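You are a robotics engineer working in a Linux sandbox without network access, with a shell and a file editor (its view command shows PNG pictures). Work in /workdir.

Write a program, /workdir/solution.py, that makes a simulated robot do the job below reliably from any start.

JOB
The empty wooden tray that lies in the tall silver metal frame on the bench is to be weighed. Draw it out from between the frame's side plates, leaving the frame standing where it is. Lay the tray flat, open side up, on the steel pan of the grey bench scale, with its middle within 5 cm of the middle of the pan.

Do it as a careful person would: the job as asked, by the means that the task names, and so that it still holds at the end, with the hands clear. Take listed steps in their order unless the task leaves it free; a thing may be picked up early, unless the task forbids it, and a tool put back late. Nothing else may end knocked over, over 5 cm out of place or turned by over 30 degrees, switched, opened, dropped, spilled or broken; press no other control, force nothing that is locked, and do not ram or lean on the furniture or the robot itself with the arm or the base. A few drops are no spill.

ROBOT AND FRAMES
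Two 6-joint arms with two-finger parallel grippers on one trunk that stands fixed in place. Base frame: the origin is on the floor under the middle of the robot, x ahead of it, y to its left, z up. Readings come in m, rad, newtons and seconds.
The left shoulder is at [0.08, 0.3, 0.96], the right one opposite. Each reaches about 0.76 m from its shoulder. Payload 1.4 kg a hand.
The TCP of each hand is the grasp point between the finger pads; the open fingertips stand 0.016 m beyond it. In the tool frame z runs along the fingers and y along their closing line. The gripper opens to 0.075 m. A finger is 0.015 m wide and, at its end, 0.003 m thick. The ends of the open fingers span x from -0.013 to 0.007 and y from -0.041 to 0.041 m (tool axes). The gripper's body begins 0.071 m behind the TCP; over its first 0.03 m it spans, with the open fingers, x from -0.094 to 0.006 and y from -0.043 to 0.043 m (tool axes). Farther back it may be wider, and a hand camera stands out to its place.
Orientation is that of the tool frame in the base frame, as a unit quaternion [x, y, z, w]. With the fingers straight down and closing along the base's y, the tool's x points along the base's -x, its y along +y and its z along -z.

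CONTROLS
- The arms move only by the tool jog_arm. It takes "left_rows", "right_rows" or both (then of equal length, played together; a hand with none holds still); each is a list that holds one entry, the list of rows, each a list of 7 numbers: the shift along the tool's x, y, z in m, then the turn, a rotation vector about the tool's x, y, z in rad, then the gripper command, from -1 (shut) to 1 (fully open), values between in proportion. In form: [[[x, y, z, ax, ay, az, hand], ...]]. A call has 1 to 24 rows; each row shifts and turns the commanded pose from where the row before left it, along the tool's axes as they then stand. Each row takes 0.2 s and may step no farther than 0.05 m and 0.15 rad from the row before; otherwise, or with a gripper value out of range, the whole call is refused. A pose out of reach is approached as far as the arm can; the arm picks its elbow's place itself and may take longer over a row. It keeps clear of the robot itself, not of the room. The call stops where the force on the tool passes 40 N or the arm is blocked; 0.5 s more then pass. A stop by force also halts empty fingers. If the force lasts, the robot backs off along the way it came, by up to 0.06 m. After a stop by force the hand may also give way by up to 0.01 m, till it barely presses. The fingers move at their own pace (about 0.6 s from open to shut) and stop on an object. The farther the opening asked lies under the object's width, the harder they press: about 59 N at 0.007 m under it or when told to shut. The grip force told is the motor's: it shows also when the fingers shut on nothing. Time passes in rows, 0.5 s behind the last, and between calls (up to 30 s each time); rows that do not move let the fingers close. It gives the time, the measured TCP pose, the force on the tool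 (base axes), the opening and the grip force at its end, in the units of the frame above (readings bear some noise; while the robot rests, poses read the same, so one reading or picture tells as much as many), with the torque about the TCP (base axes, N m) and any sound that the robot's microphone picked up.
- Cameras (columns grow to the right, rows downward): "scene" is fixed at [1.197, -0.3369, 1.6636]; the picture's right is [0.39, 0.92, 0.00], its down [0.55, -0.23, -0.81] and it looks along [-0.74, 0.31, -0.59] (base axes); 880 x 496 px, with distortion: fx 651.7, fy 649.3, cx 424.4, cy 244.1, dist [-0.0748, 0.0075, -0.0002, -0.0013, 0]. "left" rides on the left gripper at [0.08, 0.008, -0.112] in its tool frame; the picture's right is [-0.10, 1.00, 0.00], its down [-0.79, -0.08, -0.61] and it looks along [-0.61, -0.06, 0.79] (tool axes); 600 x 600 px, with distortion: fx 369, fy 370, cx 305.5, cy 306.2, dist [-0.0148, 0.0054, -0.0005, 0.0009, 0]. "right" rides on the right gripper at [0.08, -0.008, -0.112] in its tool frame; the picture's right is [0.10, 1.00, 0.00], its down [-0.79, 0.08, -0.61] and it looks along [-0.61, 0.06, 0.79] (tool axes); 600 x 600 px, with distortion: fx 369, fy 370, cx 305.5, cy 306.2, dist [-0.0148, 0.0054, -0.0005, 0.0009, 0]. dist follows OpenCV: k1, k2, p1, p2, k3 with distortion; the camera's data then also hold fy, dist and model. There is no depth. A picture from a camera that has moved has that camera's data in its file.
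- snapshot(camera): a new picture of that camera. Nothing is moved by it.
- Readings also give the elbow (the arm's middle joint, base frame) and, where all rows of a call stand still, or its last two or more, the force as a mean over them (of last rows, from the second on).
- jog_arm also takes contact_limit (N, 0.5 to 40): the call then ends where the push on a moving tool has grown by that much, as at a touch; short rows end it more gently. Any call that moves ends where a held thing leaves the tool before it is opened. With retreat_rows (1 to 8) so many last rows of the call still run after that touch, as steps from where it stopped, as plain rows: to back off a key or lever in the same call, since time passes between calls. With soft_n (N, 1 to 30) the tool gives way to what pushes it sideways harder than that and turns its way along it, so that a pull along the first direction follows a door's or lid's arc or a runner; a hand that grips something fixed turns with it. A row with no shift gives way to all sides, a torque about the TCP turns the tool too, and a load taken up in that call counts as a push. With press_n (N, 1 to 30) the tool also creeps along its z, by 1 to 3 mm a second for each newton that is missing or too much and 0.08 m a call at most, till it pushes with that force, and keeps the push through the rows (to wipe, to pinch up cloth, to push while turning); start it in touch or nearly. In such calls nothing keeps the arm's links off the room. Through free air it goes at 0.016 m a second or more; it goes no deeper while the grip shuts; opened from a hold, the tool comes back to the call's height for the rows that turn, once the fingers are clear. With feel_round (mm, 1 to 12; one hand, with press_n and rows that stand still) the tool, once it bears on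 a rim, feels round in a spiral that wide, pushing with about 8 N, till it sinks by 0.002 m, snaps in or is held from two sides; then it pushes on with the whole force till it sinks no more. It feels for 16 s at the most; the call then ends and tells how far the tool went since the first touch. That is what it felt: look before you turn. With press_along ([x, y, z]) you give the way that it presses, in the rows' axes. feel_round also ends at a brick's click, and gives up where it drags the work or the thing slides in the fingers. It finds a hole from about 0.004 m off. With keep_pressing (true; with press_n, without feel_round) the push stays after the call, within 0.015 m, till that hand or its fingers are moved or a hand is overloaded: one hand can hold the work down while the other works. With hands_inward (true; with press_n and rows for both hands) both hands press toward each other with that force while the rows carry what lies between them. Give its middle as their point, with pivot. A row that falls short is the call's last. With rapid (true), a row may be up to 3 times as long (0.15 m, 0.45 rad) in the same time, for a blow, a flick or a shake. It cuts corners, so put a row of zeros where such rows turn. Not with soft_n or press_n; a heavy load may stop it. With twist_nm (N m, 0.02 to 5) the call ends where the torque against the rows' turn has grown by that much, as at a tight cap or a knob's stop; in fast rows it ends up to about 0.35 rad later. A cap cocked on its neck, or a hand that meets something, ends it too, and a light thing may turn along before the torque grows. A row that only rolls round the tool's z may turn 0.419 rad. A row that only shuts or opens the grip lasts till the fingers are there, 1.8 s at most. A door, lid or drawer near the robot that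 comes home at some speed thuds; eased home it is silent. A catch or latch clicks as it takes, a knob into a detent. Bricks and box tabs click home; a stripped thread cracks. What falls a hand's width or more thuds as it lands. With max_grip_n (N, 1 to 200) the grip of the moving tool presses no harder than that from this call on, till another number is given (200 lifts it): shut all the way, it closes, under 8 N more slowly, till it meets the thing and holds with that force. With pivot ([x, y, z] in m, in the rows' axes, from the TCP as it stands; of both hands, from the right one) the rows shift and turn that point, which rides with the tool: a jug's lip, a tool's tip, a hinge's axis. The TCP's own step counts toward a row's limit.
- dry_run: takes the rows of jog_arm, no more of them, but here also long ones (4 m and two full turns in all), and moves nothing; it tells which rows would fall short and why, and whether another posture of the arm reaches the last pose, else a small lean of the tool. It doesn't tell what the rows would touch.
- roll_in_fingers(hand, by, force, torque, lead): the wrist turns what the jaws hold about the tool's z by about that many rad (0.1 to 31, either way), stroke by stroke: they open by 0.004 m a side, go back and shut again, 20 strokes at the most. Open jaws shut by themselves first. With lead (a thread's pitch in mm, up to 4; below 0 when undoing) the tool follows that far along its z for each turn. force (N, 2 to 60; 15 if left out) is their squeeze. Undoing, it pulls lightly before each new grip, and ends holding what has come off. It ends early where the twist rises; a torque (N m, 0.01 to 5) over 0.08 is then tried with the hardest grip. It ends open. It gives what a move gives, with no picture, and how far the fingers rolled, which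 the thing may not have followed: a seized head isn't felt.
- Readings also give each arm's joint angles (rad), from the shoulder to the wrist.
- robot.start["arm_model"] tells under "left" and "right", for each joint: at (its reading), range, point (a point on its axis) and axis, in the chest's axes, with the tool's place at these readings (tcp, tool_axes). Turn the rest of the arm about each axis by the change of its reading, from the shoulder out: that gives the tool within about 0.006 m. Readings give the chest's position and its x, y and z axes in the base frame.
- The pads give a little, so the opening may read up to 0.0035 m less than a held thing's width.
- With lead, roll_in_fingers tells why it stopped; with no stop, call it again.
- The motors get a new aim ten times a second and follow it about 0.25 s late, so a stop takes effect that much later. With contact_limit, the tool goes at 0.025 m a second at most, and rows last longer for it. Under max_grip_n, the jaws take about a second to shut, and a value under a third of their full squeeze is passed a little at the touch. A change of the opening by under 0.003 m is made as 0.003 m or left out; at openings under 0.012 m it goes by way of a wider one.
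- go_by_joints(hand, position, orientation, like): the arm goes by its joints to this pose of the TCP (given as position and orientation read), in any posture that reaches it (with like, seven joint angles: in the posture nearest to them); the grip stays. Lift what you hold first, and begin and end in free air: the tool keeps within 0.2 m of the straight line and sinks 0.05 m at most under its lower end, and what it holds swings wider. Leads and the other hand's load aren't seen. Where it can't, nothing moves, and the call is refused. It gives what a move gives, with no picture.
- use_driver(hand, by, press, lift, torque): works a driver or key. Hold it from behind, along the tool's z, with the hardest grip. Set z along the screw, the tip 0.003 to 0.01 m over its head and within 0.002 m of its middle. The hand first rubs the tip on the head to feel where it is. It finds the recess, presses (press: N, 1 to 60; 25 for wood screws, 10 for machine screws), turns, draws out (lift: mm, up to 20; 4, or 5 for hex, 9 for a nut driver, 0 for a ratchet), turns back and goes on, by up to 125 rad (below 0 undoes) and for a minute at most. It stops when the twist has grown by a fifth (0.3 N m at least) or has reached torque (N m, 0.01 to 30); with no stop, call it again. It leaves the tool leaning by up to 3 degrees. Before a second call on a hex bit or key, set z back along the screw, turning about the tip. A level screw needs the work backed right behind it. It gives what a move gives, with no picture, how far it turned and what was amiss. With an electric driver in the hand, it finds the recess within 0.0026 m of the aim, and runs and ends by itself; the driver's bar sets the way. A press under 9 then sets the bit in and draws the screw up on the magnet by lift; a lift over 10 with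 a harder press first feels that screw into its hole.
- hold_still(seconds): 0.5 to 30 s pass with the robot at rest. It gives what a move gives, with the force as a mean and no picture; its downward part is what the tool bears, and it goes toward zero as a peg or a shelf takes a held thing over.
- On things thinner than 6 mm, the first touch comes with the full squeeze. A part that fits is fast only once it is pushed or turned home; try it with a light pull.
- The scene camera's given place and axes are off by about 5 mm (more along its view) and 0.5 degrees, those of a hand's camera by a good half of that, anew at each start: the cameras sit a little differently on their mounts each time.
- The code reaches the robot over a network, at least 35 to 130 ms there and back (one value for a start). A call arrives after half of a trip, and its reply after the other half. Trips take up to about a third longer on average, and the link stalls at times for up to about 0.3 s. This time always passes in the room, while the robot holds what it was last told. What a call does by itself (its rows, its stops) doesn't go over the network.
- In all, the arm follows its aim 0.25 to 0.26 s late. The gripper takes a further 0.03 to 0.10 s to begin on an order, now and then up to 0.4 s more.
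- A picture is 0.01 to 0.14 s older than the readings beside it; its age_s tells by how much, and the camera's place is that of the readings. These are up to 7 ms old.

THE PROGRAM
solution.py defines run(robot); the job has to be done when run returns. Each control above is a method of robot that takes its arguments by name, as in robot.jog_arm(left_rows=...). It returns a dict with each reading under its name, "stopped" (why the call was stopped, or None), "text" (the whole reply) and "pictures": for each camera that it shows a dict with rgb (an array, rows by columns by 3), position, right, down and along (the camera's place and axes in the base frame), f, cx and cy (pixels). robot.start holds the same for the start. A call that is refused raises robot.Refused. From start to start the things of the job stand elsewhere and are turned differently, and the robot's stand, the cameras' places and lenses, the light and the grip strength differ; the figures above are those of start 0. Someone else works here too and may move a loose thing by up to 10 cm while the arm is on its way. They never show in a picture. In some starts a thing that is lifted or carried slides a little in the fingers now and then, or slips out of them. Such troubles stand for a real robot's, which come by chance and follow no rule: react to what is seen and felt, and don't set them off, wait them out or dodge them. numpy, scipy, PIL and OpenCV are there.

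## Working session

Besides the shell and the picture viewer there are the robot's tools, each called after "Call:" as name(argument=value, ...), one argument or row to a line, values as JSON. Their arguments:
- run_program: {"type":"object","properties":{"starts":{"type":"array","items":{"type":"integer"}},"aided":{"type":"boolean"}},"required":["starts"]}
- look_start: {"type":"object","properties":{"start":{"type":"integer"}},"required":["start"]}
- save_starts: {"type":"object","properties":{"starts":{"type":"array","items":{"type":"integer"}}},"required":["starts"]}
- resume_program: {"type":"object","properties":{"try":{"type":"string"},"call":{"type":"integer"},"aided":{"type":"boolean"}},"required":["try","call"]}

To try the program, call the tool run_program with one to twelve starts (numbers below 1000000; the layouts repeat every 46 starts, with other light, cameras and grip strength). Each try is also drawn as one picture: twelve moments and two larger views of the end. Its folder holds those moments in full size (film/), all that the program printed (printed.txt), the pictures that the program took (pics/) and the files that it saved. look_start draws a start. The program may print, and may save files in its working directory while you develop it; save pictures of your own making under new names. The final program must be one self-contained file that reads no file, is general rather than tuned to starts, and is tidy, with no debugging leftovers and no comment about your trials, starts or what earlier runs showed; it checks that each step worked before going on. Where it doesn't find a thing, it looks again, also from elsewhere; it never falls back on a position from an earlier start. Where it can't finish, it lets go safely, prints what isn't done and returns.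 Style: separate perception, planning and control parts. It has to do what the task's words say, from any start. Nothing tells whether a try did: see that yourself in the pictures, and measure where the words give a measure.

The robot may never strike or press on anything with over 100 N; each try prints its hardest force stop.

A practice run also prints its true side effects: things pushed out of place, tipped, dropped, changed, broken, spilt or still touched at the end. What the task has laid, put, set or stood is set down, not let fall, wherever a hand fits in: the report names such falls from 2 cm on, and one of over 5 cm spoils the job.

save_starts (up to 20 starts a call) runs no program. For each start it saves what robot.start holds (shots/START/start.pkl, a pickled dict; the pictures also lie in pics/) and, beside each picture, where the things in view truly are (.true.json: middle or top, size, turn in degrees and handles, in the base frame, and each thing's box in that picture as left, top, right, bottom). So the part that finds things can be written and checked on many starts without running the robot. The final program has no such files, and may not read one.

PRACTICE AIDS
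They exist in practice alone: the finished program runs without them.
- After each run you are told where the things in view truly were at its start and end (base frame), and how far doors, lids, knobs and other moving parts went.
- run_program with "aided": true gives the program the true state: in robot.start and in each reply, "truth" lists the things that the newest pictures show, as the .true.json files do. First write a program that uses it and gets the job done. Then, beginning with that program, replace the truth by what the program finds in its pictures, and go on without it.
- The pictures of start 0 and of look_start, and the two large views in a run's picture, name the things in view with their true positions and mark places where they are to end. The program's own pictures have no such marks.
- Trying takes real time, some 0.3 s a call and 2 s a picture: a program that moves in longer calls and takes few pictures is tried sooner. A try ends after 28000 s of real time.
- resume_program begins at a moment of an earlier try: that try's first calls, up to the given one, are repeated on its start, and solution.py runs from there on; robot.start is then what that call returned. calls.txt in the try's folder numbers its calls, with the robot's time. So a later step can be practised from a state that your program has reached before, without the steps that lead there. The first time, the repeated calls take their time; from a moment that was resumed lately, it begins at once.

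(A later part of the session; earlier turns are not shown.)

```bash
cd /workdir/dev; ls; ls ../runs | tail -20; wc -l parts/*.py; cat mk.sh; cat parts/a_geom.py
```

```text
a.jpg
b.jpg
bound.pkl
cal.py
cf.txt
cs.txt
dbg.py
e1.py
e2.py
e3.py
e4.py
expbase.py
lib.py
mk.sh
mm.py
mont.py
parts
reach.py
sh2.py
sheet.py
sheet0.jpg
sheet12.jpg
sheet18.jpg
sheet24.jpg
sheet30.jpg
sheet6.jpg
t1.py
t2.py
t3.py
t4.py
t5.py
t6.py
t7.py
t8.py
tab.py
vis.py
002_start1
004_start18
005_start18
006_start18
007_start9
008_start9
009_start0
009_start1
009_start18
010_start1
010_start10
010_start19
010_start23
010_start24
010_start30
  168 parts/a_geom.py
  419 parts/b_perc.py
  289 parts/c_plan.py
   88 parts/d_ctrl.py
  176 parts/e_job.py
 1140 total
#!/bin/bash
cd /workdir/dev
if [ "$1" = final ]; then cat parts/*.py | grep -v '# DEBUG$' > ../solution.py; else cat parts/*.py dbg.py > ../solution.py; fi
python3 -m py_compile ../solution.py && wc -l ../solution.py
"""Draw the empty tray out of the metal frame and lay it on the pan of the bench scale.

Parts: geometry (poses and the shapes of the things), perception (model edges fitted to the
pictures), planning (arm kinematics, clearances, choice of grasp), control (one class for each
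hand) and the job, which puts them together and checks each step.
"""
import collections
import itertools

import cv2
import numpy as np
from scipy.spatial import ConvexHull
from scipy.spatial.transform import Rotation

# ======================================================================================
# Geometry
# ======================================================================================

BENCH_TOP = 0.88
TRAY_HALF = np.array([0.125, 0.073, 0.0135])
TRAY_WALL = 0.005
LEDGE_HEIGHT = 0.004           # the frame's ledges hold the tray this far over the bench
FRAME_HALF = np.array([0.066, 0.082])
FRAME_HEIGHT = 0.33
PAN_HALF = np.array([0.143, 0.123])
PAN_HEIGHT = 0.105
FINGERS_DOWN = np.diag([-1.0, 1.0, -1.0])


def turn(vector):
    """Rotation matrix of a rotation vector."""
    return cv2.Rodrigues(np.asarray(vector, float))[0]


def turn_vector(matrix):
    return Rotation.from_matrix(matrix).as_rotvec()


def pose(position=(0, 0, 0), rotation=None):
    matrix = np.eye(4)
    matrix[:3, 3] = position
    if rotation is not None:
        matrix[:3, :3] = rotation
    return matrix


def flat_pose(x, y, z, yaw):
    return pose((x, y, z), turn((0, 0, yaw)))


def inverse(matrix):
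    return pose(-matrix[:3, :3].T @ matrix[:3, 3], matrix[:3, :3].T)


def apply(matrix, points):
    return np.asarray(points, float) @ matrix[:3, :3].T + matrix[:3, 3]


def shifted(matrix, shift):
    return pose(matrix[:3, 3] + shift, matrix[:3, :3])


def yaw_of(matrix):
    return float(np.arctan2(matrix[1, 0], matrix[0, 0]))


def tilt_of(matrix):
    return float(np.arccos(np.clip(matrix[2, 2], -1, 1)))


def gap_between(first, second):
    """Distance and angle between two poses."""
    return (float(np.linalg.norm(second[:3, 3] - first[:3, 3])),
            float(np.linalg.norm(turn_vector(second[:3, :3] @ first[:3, :3].T))))


def blend(first, second, part):
    """The pose that lies this part of the straight way from one pose to another."""
    swing = turn_vector(second[:3, :3] @ first[:3, :3].T)
    return pose(first[:3, 3] + part * (second[:3, 3] - first[:3, 3]), turn(part * swing) @ first[:3, :3])


class Solid:
    """A convex body, known by its faces and its edges."""

    def __init__(self, corners):
        self.corners = np.asarray(corners, float)
        self.planes = np.unique(ConvexHull(self.corners).equations.round(7), axis=0)
        self.edges = list(self._edges())

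    def _edges(self):
        """Each edge as its two ends and the normals of the two faces that meet in it."""
        on_face = np.abs(self.corners @ self.planes[:, :3].T + self.planes[:, 3]) < 1e-5
        for i, j in itertools.combinations(range(len(self.corners)), 2):
            faces = np.flatnonzero(on_face[i] & on_face[j])
            if len(faces) == 2:
                yield self.corners[i], self.corners[j], self.planes[faces[0], :3], self.planes[faces[1], :3]

    def distance(self, points):
        """How far points lie outside (a lower bound near the edges); below 0 inside."""
        return (points @ self.planes[:, :3].T + self.planes[:, 3]).max(axis=-1)

    def hides(self, eye, points, grown):
        """Which points lie behind this body, grown by a margin, as seen from the eye."""
        at_eye = self.planes[:, :3] @ eye + self.planes[:, 3] - grown
        rate = (points - eye) @ self.planes[:, :3].T
        crossing = -at_eye / np.where(np.abs(rate) < 1e-12, 1e-12, rate)
        enters = np.where(rate <= -1e-12, crossing, 0.0).max(axis=1)
        leaves = np.where(rate > -1e-12, crossing, 1.0).min(axis=1)
        return np.maximum(enters, 0.0) < np.minimum(leaves, 1.0)


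def box(xs, ys, zs):
    return Solid(list(itertools.product(xs, ys, zs)))


def column(middle, radius, zs):
    return Solid([(middle[0] + radius * np.cos(angle), middle[1] + radius * np.sin(angle), z)
                  for angle in np.arange(12) * np.pi / 6 for z in zs])


def tray_solids():
    """Walls and ribbed floor, about the tray's middle, x along its length."""
    a, b, h = TRAY_HALF
    solids = [box((-a, a), (-b, b), (-h, -0.004))]
    for s in (1, -1):
        solids.append(box((-a, a), (s * b, s * (b - TRAY_WALL)), (-h, h)))
        solids.append(box((s * a, s * (a - TRAY_WALL)), (-b, b), (-h, h)))
    return solids


def frame_solids():
    """Head, side plates and their tapered flanges, about the middle of the foot, x along the slot."""
    a, b = FRAME_HALF
    solids = [box((-0.032, 0.032), (-0.046, 0.046), (0.277, FRAME_HEIGHT))]
    for s in (1, -1):
        solids.append(box((-0.04, 0.04), (s * 0.061, s * b), (0.275, FRAME_HEIGHT)))
        solids.append(box((-a, a), (s * (b - 0.005), s * b), (0.0, 0.273)))
        for e in (1, -1):
            outline = ((b, 0.03), (b - 0.005, 0.03), (b - 0.046, 0.273), (b, 0.273))
            solids.append(Solid([(e * x, s * y, z) for x in (a - 0.004, a) for y, z in outline]))
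    return solids


def scale_solids():
    """Pan, housing, display and its round post, about the middle of the pan's top, x toward the post."""
    a, b = PAN_HALF
    profile = ((-0.231, -0.09), (-0.231, -0.066), (-0.147, -0.016), (0.15, -0.016), (0.15, -0.09))
    return [box((-a, a), (-b, b), (-0.009, 0.0)),
            Solid([(x, y, z) for x, z in profile for y in (-0.12, 0.12)]),
            box((0.156, 0.186), (-0.088, 0.088), (0.159, 0.251)),
            column((0.172, 0.0), 0.014, (-0.09, 0.159))]


def gripper_solids(opening):
    """Body and flared fingers in the tool frame."""
    solids = [box((-0.094, 0.006), (-0.043, 0.043), (-0.16, -0.071))]
    for s in (1, -1):
        sections = (((-0.008, 0.007), 0.003, 0.016), ((-0.019, 0.008), 0.006, 0.0), ((-0.052, 0.011), 0.022, -0.05))
        solids.append(Solid([(x, s * (opening / 2 + y), z) for xs, thick, z in sections
                             for x in xs for y in (0, thick)]))
        solids.append(box((-0.088, 0.011), (s * opening / 2, s * (opening / 2 + 0.023)), (-0.072, -0.052)))
    return solids


TRAY, FRAME, SCALE = tray_solids(), frame_solids(), scale_solids()
SCALE_SCREEN = box((0.153, 0.156), (-0.076, 0.076), (0.172, 0.242))
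FRAME_BLOCK = box(*[(-h, h) for h in FRAME_HALF], (0.0, FRAME_HEIGHT))
```

```bash
cd /workdir/dev; cat parts/b_perc.py
```

```text
# ======================================================================================
# Perception
# ======================================================================================

WOOD_OUTLINE, RIM_CREASE, ANY_EDGE = 0, 1, 2

# A fitted place, the share of its marks that lie on an edge, and how many more do so than by chance.
Found = collections.namedtuple("Found", "place share evidence")
# Where the things are: poses in the base frame, None for what has not been found.
Layout = collections.namedtuple("Layout", "frame scale tray")


def strongest(fits):
    return max(fits, key=lambda found: found.evidence)


class Picture:
    """A picture without its lens distortion, with maps of brightness and of wood colour."""

    def __init__(self, data):
        self.focal = np.array([data["f"], data.get("fy", data["f"])], float)
        self.centre = np.array([data["cx"], data["cy"]], float)
        lens = np.array([[self.focal[0], 0, self.centre[0]], [0, self.focal[1], self.centre[1]], [0, 0, 1]])
        rgb = np.asarray(data["rgb"], np.float32)
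        self.height, self.width = rgb.shape[:2]
        maps = cv2.initUndistortRectifyMap(lens, np.asarray(data.get("dist", np.zeros(5)), float), None, lens,
                                           (self.width, self.height), cv2.CV_32FC1)
        rgb = cv2.GaussianBlur(cv2.remap(rgb, *maps, cv2.INTER_LINEAR, borderMode=cv2.BORDER_REPLICATE), (0, 0), 0.8)
        self.pose = pose(data["position"], Rotation.from_matrix(
            np.array([data["right"], data["down"], data["along"]], float).T).as_matrix())
        self.rgb = self._balanced(rgb)
        self.light = np.log(self.rgb.mean(axis=2) + 12.0)
        self.wood = self._wood_colour(self.rgb)

    @staticmethod
    def _balanced(rgb):
        """The picture with its grey surfaces made neutral and of middle brightness."""
        some = rgb[::4, ::4].reshape(-1, 3) + 1.0
        level = some.mean(axis=1)
        some = some[(level > np.percentile(level, 35)) & (level < 235)]
        warmth = np.log(some[:, 0] / some[:, 2])
        grey = np.median(some[warmth < np.percentile(warmth, 20) + 0.2], axis=0)
        return (rgb * (115.0 / grey)).astype(np.float32)

    @staticmethod
    def _wood_colour(rgb):
        """0 to 1: orange-brown, as against grey, yellow tape and red or orange paint."""
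        red, green, blue = np.log(rgb + 4.0).transpose(2, 0, 1)
        warmth = red - blue
        hue = (red - green) / np.maximum(warmth, 0.3)
        return (np.clip((warmth - 0.18) / 0.42, 0, 1) * np.clip((hue - 0.14) / 0.1, 0, 1)
                * np.clip((0.72 - hue) / 0.1, 0, 1)).astype(np.float32)

    def project(self, points):
        """Pixels of points given in the camera's axes."""
        return points[..., :2] / np.maximum(points[..., 2:], 0.02) * self.focal + self.centre

    def shows(self, pixels, border=4):
        return ((pixels[..., 0] > border) & (pixels[..., 0] < self.width - 1 - border)
                & (pixels[..., 1] > border) & (pixels[..., 1] < self.height - 1 - border))

    def edge_maps(self, kind, slack):
        """For 16 directions, 0 to 1: a step up that way within about `slack` pixels."""
        source, full = (self.wood, 0.1) if kind == WOOD_OUTLINE else (self.light, 0.035)
        source = cv2.GaussianBlur(source, (0, 0), 0.8)
        gx, gy = (cv2.Sobel(source, cv2.CV_32F, *order) / 8 for order in ((1, 0), (0, 1)))
        disc = cv2.getStructuringElement(cv2.MORPH_ELLIPSE, (2 * slack + 1, 2 * slack + 1))
        maps = []
        for angle in np.arange(16) * np.pi / 8:
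            c, s = float(np.cos(angle)), float(np.sin(angle))
            step = gx * c + gy * s
            step = np.abs(step) if kind == ANY_EDGE else step
            step = np.clip((step - 1.8 * np.abs(gy * c - gx * s)) / full, 0, 1)
            maps.append(cv2.GaussianBlur(cv2.dilate(step, disc), (0, 0), 0.3 + 0.6 * slack))
        maps = np.array(maps)
        return maps - 0.5 * maps.mean(axis=0)


def lookup(image, pixels):
    flat = pixels.reshape(len(pixels), -1, 2).astype(np.float32)
    return cv2.remap(image, flat[..., 0], flat[..., 1], cv2.INTER_LINEAR,
                     borderMode=cv2.BORDER_REPLICATE).reshape(pixels.shape[:-1])


class Marks:
    """Points on a thing's edges: place, edge direction, the way to the bright or wooden side, kind."""

    def __init__(self, lines, spacing):
        rows = [np.r_[a + t * (b - a), (b - a) / np.linalg.norm(b - a), inward, kind]
                for a, b, inward, kind in lines
                for n in [max(2, int(round(np.linalg.norm(b - a) / spacing)))]
                for t in (np.arange(n) + 0.5) / n]
        self.table = np.array(rows).reshape(-1, 10)

    points = property(lambda self: self.table[:, :3])
    kinds = property(lambda self: self.table[:, 9].astype(int))

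    def keep(self, chosen):
        self.table = self.table[chosen]
        return self

    def in_picture(self, picture, seen_as):
        """Pixels and unit normals (to the bright or wooden side) for a pose in the camera's axes."""
        here, along, inward = (picture.project(apply(seen_as, self.points + 1e-3 * step))
                               for step in (0.0, self.table[:, 3:6], self.table[:, 6:9]))
        normal = (along - here)[:, ::-1] * (1, -1)
        normal /= np.linalg.norm(normal, axis=1, keepdims=True) + 1e-12
        return here, normal * np.where((normal * (inward - here)).sum(axis=1) < 0, -1, 1)[:, None]


def hidden(solids, place, eye, points, grown):
    """Which points (base frame) the solids of a thing at this place hide from the eye."""
    back = inverse(place)
    eye, points = apply(back, eye), apply(back, points)
    return np.any([solid.hides(eye, points, grown) for solid in solids], axis=0)


def tray_lines(eye):
    """The tray's outline and the creases beside its bright rim, for an eye given in its own axes."""
    lines, up = [], np.array([0, 0, 1.0])
    for a, b, one, two in box(*[(-h, h) for h in TRAY_HALF]).edges:
        facing = [normal @ (eye - a) > 0 for normal in (one, two)]
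        if facing[0] != facing[1]:
            lines.append((a, b, -(one + two), WOOD_OUTLINE))
        elif facing[0] and max(one[2], two[2]) > 0.5:
            lines.append((a, b, up - one - two, RIM_CREASE))
    for a, b, one, two in box(*[(-h, h) for h in TRAY_HALF - (TRAY_WALL, TRAY_WALL, 0)]).edges:
        outward = one + two - up
        if max(one[2], two[2]) > 0.5 and eye[2] > a[2] and outward @ (eye - a) < -0.02:
            lines.append((a, b, outward, RIM_CREASE))
    return lines


def solid_lines(solids, eye, outline_only=False):
    """The longer edges of solids that are turned toward the eye."""
    return [(a, b, -(one + two), ANY_EDGE) for solid in solids for a, b, one, two in solid.edges
            for facing in [int(one @ (eye - a) > 0) + int(two @ (eye - a) > 0)]
            if np.linalg.norm(b - a) > 0.025 and (facing == 1 or facing == 2 and not outline_only)]


def scale_lines(eye):
    return solid_lines(SCALE[:3], eye) + solid_lines([SCALE[3], SCALE_SCREEN], eye, outline_only=True)


class Model:
    """What a thing should look like from a given place."""

    def __init__(self, solids, lines, spacing, kind, spread):
        self.solids, self.lines, self.spacing, self.kind, self.spread = solids, lines, spacing, kind, spread

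    def marks(self, place, camera, others=(), coarseness=1.0):
        """The marks in view; others are (solids, place, margin) of things that may hide them."""
        eye = camera[:3, 3]
        marks = Marks(self.lines(apply(inverse(place), eye)), self.spacing * coarseness)
        points = apply(place, marks.points)
        covered = hidden(self.solids, place, eye, points, -0.0004)
        for solids, where, margin in others:
            covered |= hidden(solids, where, eye, points, margin)
        return marks.keep(~covered)


LEVEL_SPREAD = (0.03, 0.03, 0.003, 0.008, 0.008, 0.15)
TRAY_MODEL = Model(TRAY, tray_lines, 0.005, WOOD_OUTLINE, LEVEL_SPREAD)
FRAME_MODEL = Model(FRAME, lambda eye: solid_lines(FRAME, eye), 0.012, ANY_EDGE, LEVEL_SPREAD)
SCALE_MODEL = Model(SCALE, scale_lines, 0.012, ANY_EDGE, (0.03, 0.03, 0.004, 0.008, 0.02, 0.15))


def edge_scores(picture, maps, marks, seen_as, trials):
    """Sum of the edge evidence at the marks for each of many poses near `seen_as` (camera axes)."""
    _, normals = marks.in_picture(picture, seen_as)
    direction = np.round(np.arctan2(normals[:, 1], normals[:, 0]) / (np.pi / 8)).astype(int) % 16
    trials = trials.astype(np.float32)
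    points = marks.points.astype(np.float32) @ trials[:, :3, :3].transpose(0, 2, 1) + trials[:, None, :3, 3]
    pixels = picture.project(points)
    inside = picture.shows(pixels, 2)
    column, row = (np.where(inside, pixels[..., k] + 0.5, 0).astype(np.int32) for k in (0, 1))
    total = np.zeros(len(trials))
    for kind, evidence in maps.items():
        chosen = marks.kinds == kind
        total += (evidence[direction[chosen], row[:, chosen], column[:, chosen]] * inside[:, chosen]).sum(axis=1)
    return total


def find_steps(picture, pixels, normals, kinds, reach):
    """For each mark, how far along its normal the likeliest step lies, and how clear that is (0 to 1)."""
    offsets = np.arange(-reach - 1, reach + 1.01, 0.5)
    tangents = normals[:, ::-1] * (1, -1)
    grid = (pixels[:, None, None] + offsets[None, :, None, None] * normals[:, None, None]
            + np.array([-2.0, 0.0, 2.0])[None, None, :, None] * tangents[:, None, None])
    light, wood = (lookup(image, grid).mean(axis=2) for image in (picture.light, picture.wood))
    light, wood = ((profile[:, 4:] - profile[:, :-4]) / 2 for profile in (light, wood))
    offsets = offsets[2:-2]
    kinds = kinds[:, None]
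    strength = np.where(kinds == WOOD_OUTLINE, np.maximum(wood, 0) / 0.12,
                        np.where(kinds == RIM_CREASE, np.maximum(light, 0), np.abs(light)) / 0.05)
    peak = np.zeros_like(strength, bool)
    peak[:, 1:-1] = (strength[:, 1:-1] >= strength[:, :-2]) & (strength[:, 1:-1] > strength[:, 2:])
    best = (np.minimum(strength, 1.3) * peak * np.exp(-0.5 * (offsets / (0.8 * reach)) ** 2)).argmax(axis=1)
    best = np.clip(best, 1, len(offsets) - 2)
    left, middle, right = (strength[np.arange(len(best)), best + k] for k in (-1, 0, 1))
    refine = np.clip(0.5 * (left - right) / np.minimum(left - 2 * middle + right, -1e-6), -0.5, 0.5)
    clear = np.clip((middle - 0.2) / 0.6, 0, 1) * peak[np.arange(len(best)), best]
    return offsets[best] + 0.5 * refine, clear


def fit(picture, model, place, camera, spread, others=(), start=None, about=None, reaches=(8, 5, 3, 3, 2)):
    """Move a thing till its edges lie on those of the picture.

    `place` is where it is expected, `spread` how sure that is (m and rad, base axes, turns about
    the point `about`), `start` where to begin. Returns the place, the share of the marks that
    found their edge, and how many did.
    """
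    about = place[:3, 3] if about is None else about
    to_camera = inverse(camera)

    def moved(change):
        rotation = turn(change[3:])
        return pose(about + change[:3] - rotation @ about, rotation) @ place

    change = np.zeros(6)
    if start is not None:
        step = start @ inverse(place)
        change = np.r_[apply(step, about) - about, turn_vector(step[:3, :3])]
    stiffness = np.diag(1.0 / np.asarray(spread, float) ** 2)
    for reach in reaches:
        now = moved(change)
        marks = model.marks(now, camera, others(now) if callable(others) else others)
        pixels, normals = marks.in_picture(picture, to_camera @ now)
        inside = picture.shows(pixels) & (apply(to_camera @ now, marks.points)[:, 2] > 0.03)
        if inside.sum() < 12:
            return Found(now, 0.0, 0.0)
        marks, pixels, normals = marks.keep(inside), pixels[inside], normals[inside]
        offsets, clear = find_steps(picture, pixels, normals, marks.kinds, reach)
        goals = (pixels * normals).sum(axis=1) + offsets

        def misses(trial):
            return (picture.project(apply(to_camera @ moved(trial), marks.points)) * normals).sum(axis=1) - goals

        slopes = np.array([(misses(change + 1e-5 * unit) - misses(change)) / 1e-5 for unit in np.eye(6)]).T
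        for _ in range(5):
            miss = misses(change)
            weights = clear / (1 + (miss / (0.4 * reach)) ** 2) ** 2 / 2.0 ** 2
            change = change - np.linalg.solve(slopes.T @ (slopes * weights[:, None]) + stiffness,
                                              slopes.T @ (weights * miss) + stiffness @ change)
    pixels, normals = marks.in_picture(picture, to_camera @ moved(change))
    agreed = []
    for aside in (0, -11, -7, 7, 11):
        offsets, clear = find_steps(picture, pixels + aside * normals, normals, marks.kinds, 2)
        agreed.append(clear * (np.abs(offsets) < 1.3))
    return Found(moved(change), float(agreed[0].mean()), float((agreed[0] - np.mean(agreed[1:], axis=0)).sum()))


def search_flat(picture, model, height, xs, ys, yaws, others, count):
    """The best few separate places for a thing standing level, by a sweep over a grid."""
    to_camera, maps = inverse(picture.pose), {model.kind: picture.edge_maps(model.kind, 2)}
    scores = np.zeros((len(xs), len(ys), len(yaws)))
    patches = [np.array_split(np.arange(len(axis)), max(1, int(np.ptp(axis) / 0.25))) for axis in (xs, ys)]
    for rows, columns, k in itertools.product(*patches, range(len(yaws))):
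        place = flat_pose(xs[rows].mean(), ys[columns].mean(), height, yaws[k])
        marks = model.marks(place, picture.pose, others, coarseness=2.0)
        trials = np.tile(place, (len(rows) * len(columns), 1, 1))
        trials[:, :2, 3] = list(itertools.product(xs[rows], ys[columns]))
        patch = edge_scores(picture, maps, marks, to_camera @ place, to_camera @ trials)
        scores[rows[0]:rows[-1] + 1, columns[0]:columns[-1] + 1, k] = patch.reshape(len(rows), len(columns))
    places = []
    for _ in range(count):
        i, j, k = np.unravel_index(scores.argmax(), scores.shape)
        places.append(flat_pose(xs[i], ys[j], height, yaws[k]))
        scores[np.ix_(np.abs(xs - xs[i]) < 0.02, np.abs(ys - ys[j]) < 0.02, np.abs(yaws - yaws[k]) < 0.2)] = -np.inf
    return places


def fit_flat(picture, model, place, others):
    return fit(picture, model, place, picture.pose, model.spread, others, reaches=(6, 4, 3, 2))


def locate_flat(picture, model, middle, extent, others, count=6):
    """The best fit of a level thing within an extent (x, y, yaw) either side of a pose."""
    x, y, height = middle[:3, 3]
    xs, ys, yaws = (centre + step * np.arange(-round(size / step), round(size / step) + 1) for centre, size, step
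                    in zip((x, y, yaw_of(middle)), extent, (0.01, 0.01, np.radians(5))))
    best = strongest(fit_flat(picture, model, place, others)
                     for place in search_flat(picture, model, height, xs, ys, yaws, others, count))
    for dx, dy, yaw in np.random.default_rng(0).normal(size=(10, 3)) * (0.008, 0.008, 0.04):
        place = flat_pose(best.place[0, 3] + dx, best.place[1, 3] + dy, height, yaw_of(best.place) + yaw)
        best = strongest([best, fit_flat(picture, model, place, others)])
    return best


def locate_near(picture, model, place, spread, about, others, tries=5):
    """The best fit, free in all six ways, of a wooden thing that is expected near a place."""
    random, spread = np.random.default_rng(0), np.asarray(spread, float)
    to_camera = inverse(picture.pose)
    all_maps = {slack: {WOOD_OUTLINE: picture.edge_maps(WOOD_OUTLINE, slack)} for slack in (7, 3)}

    def places(changes):
        steps = np.tile(np.eye(4), (len(changes), 1, 1))
        steps[:, :3, :3] = Rotation.from_rotvec(changes[:, 3:]).as_matrix()
        steps[:, :3, 3] = about + changes[:, :3] - steps[:, :3, :3] @ about
        return steps @ place

    def ranked(changes, slack, near):
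        marks = model.marks(near, picture.pose, others(near), coarseness=1.5)
        scores = edge_scores(picture, all_maps[slack], marks, to_camera @ near, to_camera @ places(changes))
        return changes[np.argsort(0.5 * ((changes / spread) ** 2).sum(axis=1) - scores)]

    fits = []
    for change in ranked(random.normal(size=(6000, 6)) * spread * 1.2, 7, place)[:tries]:
        for scatter, slack in ((0.4, 7), (0.25, 3), (0.12, 3)):
            nearby = np.r_[[change], change + random.normal(size=(700, 6)) * spread * scatter]
            change = ranked(nearby, slack, places(change[None])[0])[0]
        fits.append(fit(picture, model, place, picture.pose, spread, others, places(change[None])[0], about))
    return strongest(fits)


def levelled(place, height):
    return flat_pose(place[0, 3], place[1, 3], height, yaw_of(place))


def wood_cover(picture, place, others):
    """How much of the tray's top, as far as it is in view, has the colour of wood."""
    points = apply(place, list(itertools.product(np.linspace(-0.11, 0.11, 12), np.linspace(-0.06, 0.06, 7), [0.008])))
    pixels = picture.project(apply(inverse(picture.pose), points))
    seen = picture.shows(pixels)
    for solids, where, margin in others:
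        seen &= ~hidden(solids, where, picture.pose[:3, 3], points, margin)
    return float(lookup(picture.wood, pixels[seen]).mean()) if seen.sum() > 5 else 0.0


class Watch:
    """Keeps track of the frame, the scale and the tray in pictures that show the bench."""

    def __init__(self):
        self.frame = self.scale = self.tray = None
        self.other_wood = None

    @property
    def layout(self):
        """The places as last seen; a tray in the slot tells the frame's line better than its own edges."""
        frame = None if self.frame is None else levelled(self.frame, BENCH_TOP)
        scale = None if self.scale is None else levelled(self.scale, BENCH_TOP + PAN_HEIGHT)
        if frame is not None and self.tray is not None and abs(self.tray[:3, 0] @ frame[:3, 0]) > 0.95:
            along, aside, _ = apply(inverse(self.tray), frame[:3, 3])
            if abs(along) < 0.1 and abs(aside) < 0.025:
                frame = levelled(self.tray @ pose((along, 0, 0)), BENCH_TOP)
        if frame is not None and frame[0, 0] < 0:
            frame = frame @ flat_pose(0, 0, 0, np.pi)
        return Layout(frame, scale, self.tray)

    def _standing(self, picture, model, height, last, others, widely):
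        """A thing that stands level: where it last stood, near there, or else anywhere on the bench."""
        if last is not None:
            same = fit_flat(picture, model, levelled(last, height), others)
            near = locate_flat(picture, model, levelled(last, height), (0.12, 0.12, 0.35), others, 4)
            found = same if same.evidence > 0.75 * near.evidence else near
            if found.share > 0.42 and found.evidence > 35:
                return found.place
        for swing in (0.7, np.pi) if widely else ():
            found = locate_flat(picture, model, pose((0.62, 0.05, height)), (0.33, 0.65, swing), others, 8)
            if found.share > 0.42 and found.evidence > 70:
                return found.place
        return None

    def _in_the_way(self, frame=None, scale=None):
        return ([(frame, self.frame, 0.002)] if frame and self.frame is not None else []) + (
            [(scale, self.scale, 0.002)] if scale and self.scale is not None else [])

    def find_frame(self, picture, others, widely=False):
        place = self._standing(picture, FRAME_MODEL, BENCH_TOP, self.frame, others + self._in_the_way(scale=SCALE),
                               widely)
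        self.frame = self.frame if place is None else place
        return place is not None

    def find_scale(self, picture, others, widely=False):
        place = self._standing(picture, SCALE_MODEL, BENCH_TOP + PAN_HEIGHT, self.scale,
                               others + self._in_the_way(frame=[FRAME_BLOCK]), widely)
        self.scale = self.scale if place is None else place
        return place is not None

    def find_tray(self, picture, others):
        """The tray lying level in the frame, on the pan, or on the bench near where it was last."""
        others = others + self._in_the_way(frame=FRAME, scale=SCALE)
        searches = [(self.frame, LEDGE_HEIGHT, (0.12, 0.03, 0.17)), (self.scale, PAN_HEIGHT, (0.12, 0.12, np.pi / 2))]
        if self.tray is not None:
            searches.append((self.tray, 0.0, (0.15, 0.15, np.pi / 2)))
        fits = []
        for place, support, extent in searches:
            height = BENCH_TOP + support + TRAY_HALF[2]
            found = locate_flat(picture, TRAY_MODEL, levelled(place, height), extent, others, 4)
            print("   tray fit", found.place[:3, 3].round(3), round(found.share, 2), round(found.evidence), round(wood_cover(picture, found.place, others), 2))  # DEBUG
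            if found.share > 0.4 and found.evidence > 30 and wood_cover(picture, found.place, others) > 0.4:
                fits.append(found._replace(place=levelled(found.place, height)))
        if not fits:
            return False
        self.tray = max(fits, key=lambda found: found.share).place
        in_frame = apply(inverse(self.frame), self.tray[:3, 3])
        if abs(in_frame[0]) < FRAME_HALF[0] + TRAY_HALF[0] / 2 and abs(in_frame[1]) < 0.03:
            self.tray = levelled(self.tray, BENCH_TOP + LEDGE_HEIGHT + TRAY_HALF[2])
        return True

    def survey(self, picture, others):
        """Look for all three things; tells whether all were found."""
        standing = [self.find_frame(picture, others, widely=True), self.find_scale(picture, others, widely=True)]
        return all(standing) and self.find_tray(picture, others)


def sight_tray(picture, tool, opening, grip, spread, around=()):
    """The tool's pose in the tray's frame, from the hand's camera; None if the tray isn't near the expected one.

    `around` lists solids, with their poses in the tray's frame, that may hide parts of it.
    """
    def others(place):
        return [(gripper_solids(opening), tool, 0.002)] + [(solids, place @ where, 0.002) for solids, where in around]

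    found = locate_near(picture, TRAY_MODEL, tool @ inverse(grip), np.repeat(spread, 3), tool[:3, 3], others)
    print("   sight", round(found.share, 2), round(found.evidence), (lambda g: ((g[:3, 3] * 1e3).round(1), np.degrees(turn_vector(g[:3, :3] @ FINGERS_DOWN.T)).round(1)))(inverse(found.place) @ tool))  # DEBUG
    return inverse(found.place) @ tool if found.share > 0.55 and found.evidence > 50 else None
```

```bash
cd /workdir/dev; cat parts/c_plan.py
```

```text
# ======================================================================================
# Planning
# ======================================================================================

COMFORT = 0.04                 # a clearance beyond which nothing more is gained
FRAME_GAP = 0.018              # the drawn-out tray's end is to be this far from the frame
FIRST_LIFT = 0.035
HOVER = 0.04                   # height over the pan at which carrying ends
POST_GAP = 0.008               # the tray's aim lies this far from the pan's middle, away from the post
PITCHES = np.radians([25, 38, 49, 52, 55])
SHORTFALLS = (0.0, 0.01, 0.02, 0.035, 0.055, 0.075)
WELL_CENTRED = 0.032           # a tray farther than this from the pan's middle is taken up again

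BENCH = box((0.27, 1.5), (-1.5, 1.5), (0.6, BENCH_TOP))
STAND = box((-0.15, 0.155), (-0.43, 0.43), (0.6, 0.855))
MAST = box((-0.09, -0.026), (-0.032, 0.032), (0.85, 1.8))
TRAY_BLOCK = box(*[(-h, h) for h in TRAY_HALF])

# Balls (x, y, z, radius) that cover the half-open hand with its camera, and the tray.
HAND_BALLS = np.array([(x, s * y, z, radius) for x, y, z, radius in (
    (0.0, 0.018, 0.008, 0.008), (-0.014, 0.02, -0.025, 0.017), (-0.083, 0.03, -0.058, 0.01),
    (0.0, 0.03, -0.062, 0.012), (-0.079, 0.03, -0.088, 0.015), (-0.009, 0.03, -0.088, 0.015),
    (-0.044, 0.012, -0.105, 0.04), (0.04, 0.006, -0.125, 0.014), (0.084, 0.009, -0.123, 0.022)) for s in (1, -1)])
TRAY_BALLS = np.array([(x, y, 0.0, TRAY_HALF[2]) for i, x in enumerate(np.linspace(-0.115, 0.115, 10))
                       for j, y in enumerate(np.linspace(-0.063, 0.063, 6)) if i in (0, 9) or j in (0, 5)])

# Which hand takes the tray, the tool's pose on it, and the tray's pose on the pan in the scale's axes.
Plan = collections.namedtuple("Plan", "side grip spot")


def tools_at(stances):
    """Tool poses for rows of (x, y, z, heading, forward pitch), the closing line lying level."""
    stances = np.asarray(stances, float).reshape(-1, 5)
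    tools = np.tile(np.eye(4), (len(stances), 1, 1))
    tools[:, :3, :3] = Rotation.from_euler("ZY", stances[:, 3:] * (1, -1)).as_matrix() @ FINGERS_DOWN
    tools[:, :3, 3] = stances[:, :3]
    return tools


def stance_of(tool):
    heading = np.arctan2(-tool[0, 1], tool[1, 1])
    ahead = tool[0, 2] * np.cos(heading) + tool[1, 2] * np.sin(heading)
    return np.r_[tool[:3, 3], heading, np.arctan2(ahead, -tool[2, 2])]


def dot(first, second):
    return (first * second).sum(axis=-1)


def carried(places, balls):
    """Balls given in a thing's own axes, for each of its poses."""
    middles = balls[:, :3] @ places[:, :3, :3].transpose(0, 2, 1) + places[:, None, :3, 3]
    return np.concatenate([middles, np.broadcast_to(balls[:, 3:], middles.shape[:2] + (1,))], axis=2)


def gap_to_solids(balls, solids, place=np.eye(4)):
    middles = apply(inverse(place), balls[..., :3])
    return np.min([(solid.distance(middles) - balls[..., 3]).min(axis=1) for solid in solids], axis=0)


def gap_to_rod(balls, one_end, other_end, radius):
    one_end, span = (np.reshape(v, (-1, 1, 3)) for v in (one_end, other_end - one_end))
    offsets = balls[..., :3] - one_end
    part = np.clip(dot(offsets, span) / dot(span, span), 0, 1)
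    return (np.linalg.norm(offsets - part[..., None] * span, axis=2) - balls[..., 3]).min(axis=1) - radius


class Arm:
    """Closed-form kinematics of a turret, three hinges in its upright plane and two wrist joints."""

    def __init__(self, start, side):
        model, moving = start["arm_model"][side], [0, 1, 3, 4, 5, 6]
        chest = pose(start["chest position"], np.array(start["chest axes"], float).T)
        points = apply(chest, model["point"])[moving]
        axes = np.array(model["axis"])[moving] @ chest[:3, :3].T
        tool = chest @ pose(model["tcp"], np.array(model["tool_axes"], float).T)
        wrist = points[5] + axes[5] * dot(axes[5], points[4] - points[5])
        self.turret = np.r_[points[0, :2], points[1, 2]]
        self.lengths = np.linalg.norm(np.diff([self.turret, *points[1:4], wrist], axis=0), axis=1)
        self.wrist = apply(inverse(tool), wrist)
        self.ranges = np.array(model["range"])[moving] - np.array(model["at"])[moving, None]
        self.first_angles, own_axes, _, _ = self._solve(tool[None])
        self.signs = np.sign(dot(own_axes[0], axes))
        outward = np.sign(self.turret[1]) * np.radians(50)
        self.rest = tools_at([*(self.turret + turn((0, 0, outward)) @ (0.29, 0, 0.11)), outward, np.radians(25)])[0]

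    def _solve(self, tools):
        """Angles and axes of the joints, (shoulder, elbow, knuckle, wrist), and the reach to spare."""
        offset, upper, fore, link = self.lengths
        fingers = tools[:, :3, 2]
        wrist = tools[:, :3, :3] @ self.wrist + tools[:, :3, 3]
        azimuth = np.arctan2(wrist[:, 1] - self.turret[1], wrist[:, 0] - self.turret[0])
        ahead = np.stack([np.cos(azimuth), np.sin(azimuth), 0 * azimuth], axis=1)
        up = np.broadcast_to([0, 0, 1.0], ahead.shape)
        across = np.cross(up, ahead)

        def lean(vectors):
            return np.arctan2(dot(vectors, ahead), vectors[:, 2])

        def leaning(angles):
            return np.sin(angles)[:, None] * ahead + np.cos(angles)[:, None] * up

        shoulder = self.turret + offset * ahead
        knuckle = wrist - link * leaning(lean(fingers))
        span = np.linalg.norm(knuckle - shoulder, axis=1)
        first = lean(knuckle - shoulder) - np.arccos(np.clip(
            (upper ** 2 + span ** 2 - fore ** 2) / (2 * upper * span), -1, 1))
        elbow = shoulder + upper * leaning(first)
        second, third = lean(knuckle - elbow), lean(fingers)
        swing_axis = np.cross(leaning(third), across)
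        angles = [azimuth, first, second - first, third - second, np.arcsin(np.clip(dot(fingers, across), -1, 1)),
                  np.arctan2(dot(tools[:, :3, 1], swing_axis), -dot(tools[:, :3, 0], swing_axis))]
        return (np.stack(angles, axis=1), np.stack([up, across, across, across, swing_axis, fingers], axis=1),
                (shoulder, elbow, knuckle, wrist), upper + fore - span)

    def posture(self, tools):
        """The joints' room (as metres), the reach to spare, the arm's four corners and its balls."""
        angles, axes, corners, reach = self._solve(tools)
        change = self.signs * ((angles - self.first_angles + np.pi) % (2 * np.pi) - np.pi)
        play = np.minimum(change - self.ranges[:, 0], self.ranges[:, 1] - change).min(axis=1)
        _, elbow, knuckle, wrist = corners
        middles = [elbow, (2 * elbow + knuckle) / 3, (elbow + 2 * knuckle) / 3, knuckle,
                   wrist + 0.035 * axes[:, 4], wrist - 0.035 * axes[:, 4]]
        radii = np.broadcast_to(np.array([0.05, 0.035, 0.035, 0.045, 0.04, 0.04])[:, None], (len(tools), 6, 1))
        return 0.2 * play, reach, corners, np.concatenate([np.stack(middles, axis=1), radii], axis=2)

    def solids(self, tool):
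        """The links as rough solids in the base frame, to tell what they hide from a camera."""
        corners = [corner[0] for corner in self._solve(tool[None])[2]] + [apply(tool, (-0.044, 0, -0.1))]
        star = 0.05 * np.r_[np.eye(3), -np.eye(3)]
        return [Solid(np.r_[a + star, b + star]) for a, b in zip(corners, corners[1:])]


def crowding(room):
    """0 where all clearances are comfortable, 1 for each that is used up, far more beyond that."""
    return (np.maximum(1 - room / COMFORT, 0) ** 2 + 40 * np.maximum(-room / COMFORT, 0)).sum(axis=-1)


def grip_choices():
    """Tool poses in the tray's frame that pinch a wall at its rim, the hand leaning along the wall."""
    stances = []
    for quarter, side, pitch in itertools.product(range(4), (1, -1), PITCHES):
        length, width = TRAY_HALF[:2] if quarter % 2 == 0 else TRAY_HALF[1::-1]
        rear = -length + max(0.021, TRAY_WALL + 0.016 * np.tan(pitch))
        for along in (rear, rear / 2, 0.0):
            point = turn((0, 0, quarter * np.pi / 2)) @ (along, side * (width - TRAY_WALL / 2), TRAY_HALF[2] - 0.004)
            stances.append([*point, quarter * np.pi / 2, pitch])
    return tools_at(stances)


def backed_off(tool, back, up):
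    """A tool pose moved against its heading and upward."""
    heading = stance_of(tool)[3]
    return shifted(tool, (-back * np.cos(heading), -back * np.sin(heading), up))


def way_in(grasp):
    """Poses from which the hand looks at the tray, from far to near."""
    return [backed_off(grasp, 0.07, 0.08), backed_off(grasp, 0.012, 0.036)]


def way_clear(grasp):
    return [backed_off(grasp, 0.004, 0.035), backed_off(grasp, 0.05, 0.06)]


def draw_out(layout):
    """The shift that takes the tray out of the frame toward the robot; none if it lies outside."""
    corners = apply(inverse(layout.frame) @ layout.tray, TRAY_BLOCK.corners)
    low, high = corners.min(axis=0), corners.max(axis=0)
    if abs(low[1] + high[1]) / 2 > FRAME_HALF[1] or low[0] > FRAME_HALF[0]:
        return np.zeros(3)
    return -layout.frame[:3, 0] * max(0.0, high[0] + FRAME_HALF[0] + FRAME_GAP)


def hovering(tool):
    """Where carrying ends, for a tool that is to set the tray down at this pose."""
    return backed_off(tool, 0.025, HOVER)


def alike(plan, other):
    return plan.side == other.side and gap_between(plan.grip, other.grip)[0] < 0.02


class Planner:
    """Chooses hand, grip and routes by the room that they leave to the things and to the robot."""

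    def __init__(self, start):
        self.arms = {side: Arm(start, side) for side in ("left", "right")}
        self.random = np.random.default_rng(0)

    def room(self, side, tools, layout, grip=None, free=True):
        """Clearances, one row for each tool pose.

        With a grip the tray rides with the tool. Unless `free`, the hand is at the tray and the
        tray is at what bears it, so those gaps don't count.
        """
        play, reach, (shoulder, elbow, _, _), arm = self.arms[side].posture(tools)
        hand = carried(tools, HAND_BALLS)
        tray = hand[:, :0] if grip is None else carried(tools @ inverse(grip), TRAY_BALLS)
        outer = np.concatenate([hand, tray, arm[:, 4:]], axis=1)
        loose = np.concatenate([hand, arm] + [tray] * free, axis=1)
        gaps = [play, 2 * (reach - 0.005), gap_to_rod(outer, shoulder, elbow, 0.047), gap_to_solids(outer, [MAST]),
                gap_to_solids(outer, [STAND]), gap_to_solids(loose[:, 2:], [BENCH])]
        for name, other in self.arms.items():
            top = 0.0 if name == side else 0.3
            gaps.append(gap_to_rod(outer, other.turret - (0, 0, 0.11), other.turret + (0, 0, top), 0.055))
        if layout.frame is not None:
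            gaps.append(gap_to_solids(loose, [FRAME_BLOCK], layout.frame))
        if layout.scale is not None:
            gaps.append(gap_to_solids(loose, SCALE[:2], layout.scale))
            gaps.append(gap_to_solids(np.concatenate([loose, tray], axis=1), SCALE[2:], layout.scale))
        if layout.tray is not None and grip is None and free:
            gaps.append(gap_to_solids(loose, [TRAY_BLOCK], layout.tray))
        return np.stack(gaps, axis=1)

    def route(self, side, start, goal, layout, grip=None):
        """A short and roomy way between two tool poses: its poses, its cost and its least clearance."""
        ends = np.array([stance_of(start), stance_of(goal)])
        weights = np.array([1, 1, 1, 0.15, 0.15 if grip is None else 0.5])
        scatter = np.array([0.09, 0.09, 0.05, 0.5, 0.25 if grip is None else 0.04])
        knots, steps = np.linspace(0, 1, 5), np.linspace(0, 1, 33)
        between = np.array([np.interp(steps, knots, unit) for unit in np.eye(5)]).T
        bends = np.sin(np.pi * np.outer(knots, [1, 2, 3])) / [1, 2, 3]

        def judged(routes):
            stances = between @ routes
            room = self.room(side, tools_at(stances), layout, grip).reshape(len(routes), len(steps), -1)
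            lengths = np.linalg.norm(np.diff(stances, axis=1) * weights, axis=2)
            crowded = crowding(room)
            costs = (lengths * (1 + 2 * (crowded[:, 1:] + crowded[:, :-1]))).sum(axis=1)
            return costs + 0.05 * crowded[:, 1:-1].max(axis=1), room[:, 1:-1].min(axis=(1, 2))

        best = (ends[0] + np.outer(knots, ends[1] - ends[0]))[None]
        costs, least = judged(best)
        for size in np.geomspace(1.0, 0.08, 12) if least[0] < COMFORT else ():
            changes = bends @ self.random.normal(size=(60, 3, 5)) * scatter * size
            tried = best[self.random.integers(len(best), size=len(changes))] + changes
            best, costs, least = (np.concatenate(pair) for pair in zip((best, costs, least), (tried, *judged(tried))))
            best, costs, least = (values[np.argsort(costs)[:5]] for values in (best, costs, least))
        return list(tools_at(best[0, 1:-1])) + [goal], float(costs[0]), float(least[0])

    def pickup_cost(self, side, grip, layout):
        grasp, shift = layout.tray @ grip, draw_out(layout)
        if grasp[2, 2] > -0.3:
            return np.inf
        drawn = [shifted(grasp, part * shift) for part in np.linspace(0, 1, 5)]
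        drawn.append(shifted(drawn[-1], (0, 0, FIRST_LIFT)))
        room = np.r_[self.room(side, np.array(way_in(grasp)), layout, free=False),
                     self.room(side, np.array(drawn), layout, grip, free=False)]
        return crowding(room.min(axis=0)) if room.min() > -0.004 else np.inf

    def best_spot(self, side, grip, layout):
        """The cost and the pose (scale's axes) of the best place on the pan: central, square and in easy reach."""
        toward_arm = apply(inverse(layout.scale), self.arms[side].turret)[:2]
        toward_arm /= np.linalg.norm(toward_arm)
        shorts, yaws = np.array(list(itertools.product(SHORTFALLS, np.radians(np.arange(-180, 180, 10))))).T
        middles = (-POST_GAP, 0) + np.outer(shorts, toward_arm)
        spots = np.array([flat_pose(x, y, TRAY_HALF[2], yaw) for (x, y), yaw in zip(middles, yaws)])
        tools = np.array([(tool, hovering(tool)) for tool in layout.scale @ spots @ grip]).reshape(-1, 4, 4)
        room = self.room(side, tools, layout, grip, free=False).reshape(len(spots), 2, -1).min(axis=1)
        turned = np.abs((yaws + yaw_of(layout.scale) - yaw_of(layout.tray) + np.pi) % (2 * np.pi) - np.pi)
        off_centre = np.linalg.norm(middles, axis=1)
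        costs = (crowding(room) + 0.3 * np.abs(np.sin(2 * yaws)) + 0.2 * np.abs(np.sin(yaws)) + 0.2 * turned
                 + 20 * off_centre + 0.6 * (off_centre > WELL_CENTRED - 0.005) + 100 * (room.min(axis=1) < -0.002))
        return costs.min(), spots[costs.argmin()]

    def choose(self, layout, shunned=()):
        """The best plan to bring the tray to the pan, or None; plans like the shunned ones come last."""
        options = []
        for side, grip in itertools.product(self.arms, grip_choices()):
            cost = self.pickup_cost(side, grip, layout)
            if np.isfinite(cost):
                spot_cost, spot = self.best_spot(side, grip, layout)
                plan = Plan(side, grip, spot)
                cost += spot_cost + 5 * np.linalg.norm(grip[:2, 3]) + 0.5 * sum(alike(plan, old) for old in shunned)
                options.append((cost, plan))
        tried, routed = [], []
        for cost, plan in sorted(options, key=lambda option: option[0]):
            if cost > 100 or len(routed) == 3 or any(alike(plan, other) for other in tried):
                continue
            tried.append(plan)
            lifted = shifted(layout.tray @ plan.grip, draw_out(layout) + (0, 0, FIRST_LIFT))
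            _, length, least = self.route(plan.side, lifted, hovering(layout.scale @ plan.spot @ plan.grip),
                                          layout, plan.grip)
            if least > -0.003:
                routed.append((cost + length, plan))
        return min(routed, key=lambda option: option[0])[1] if routed else None
```

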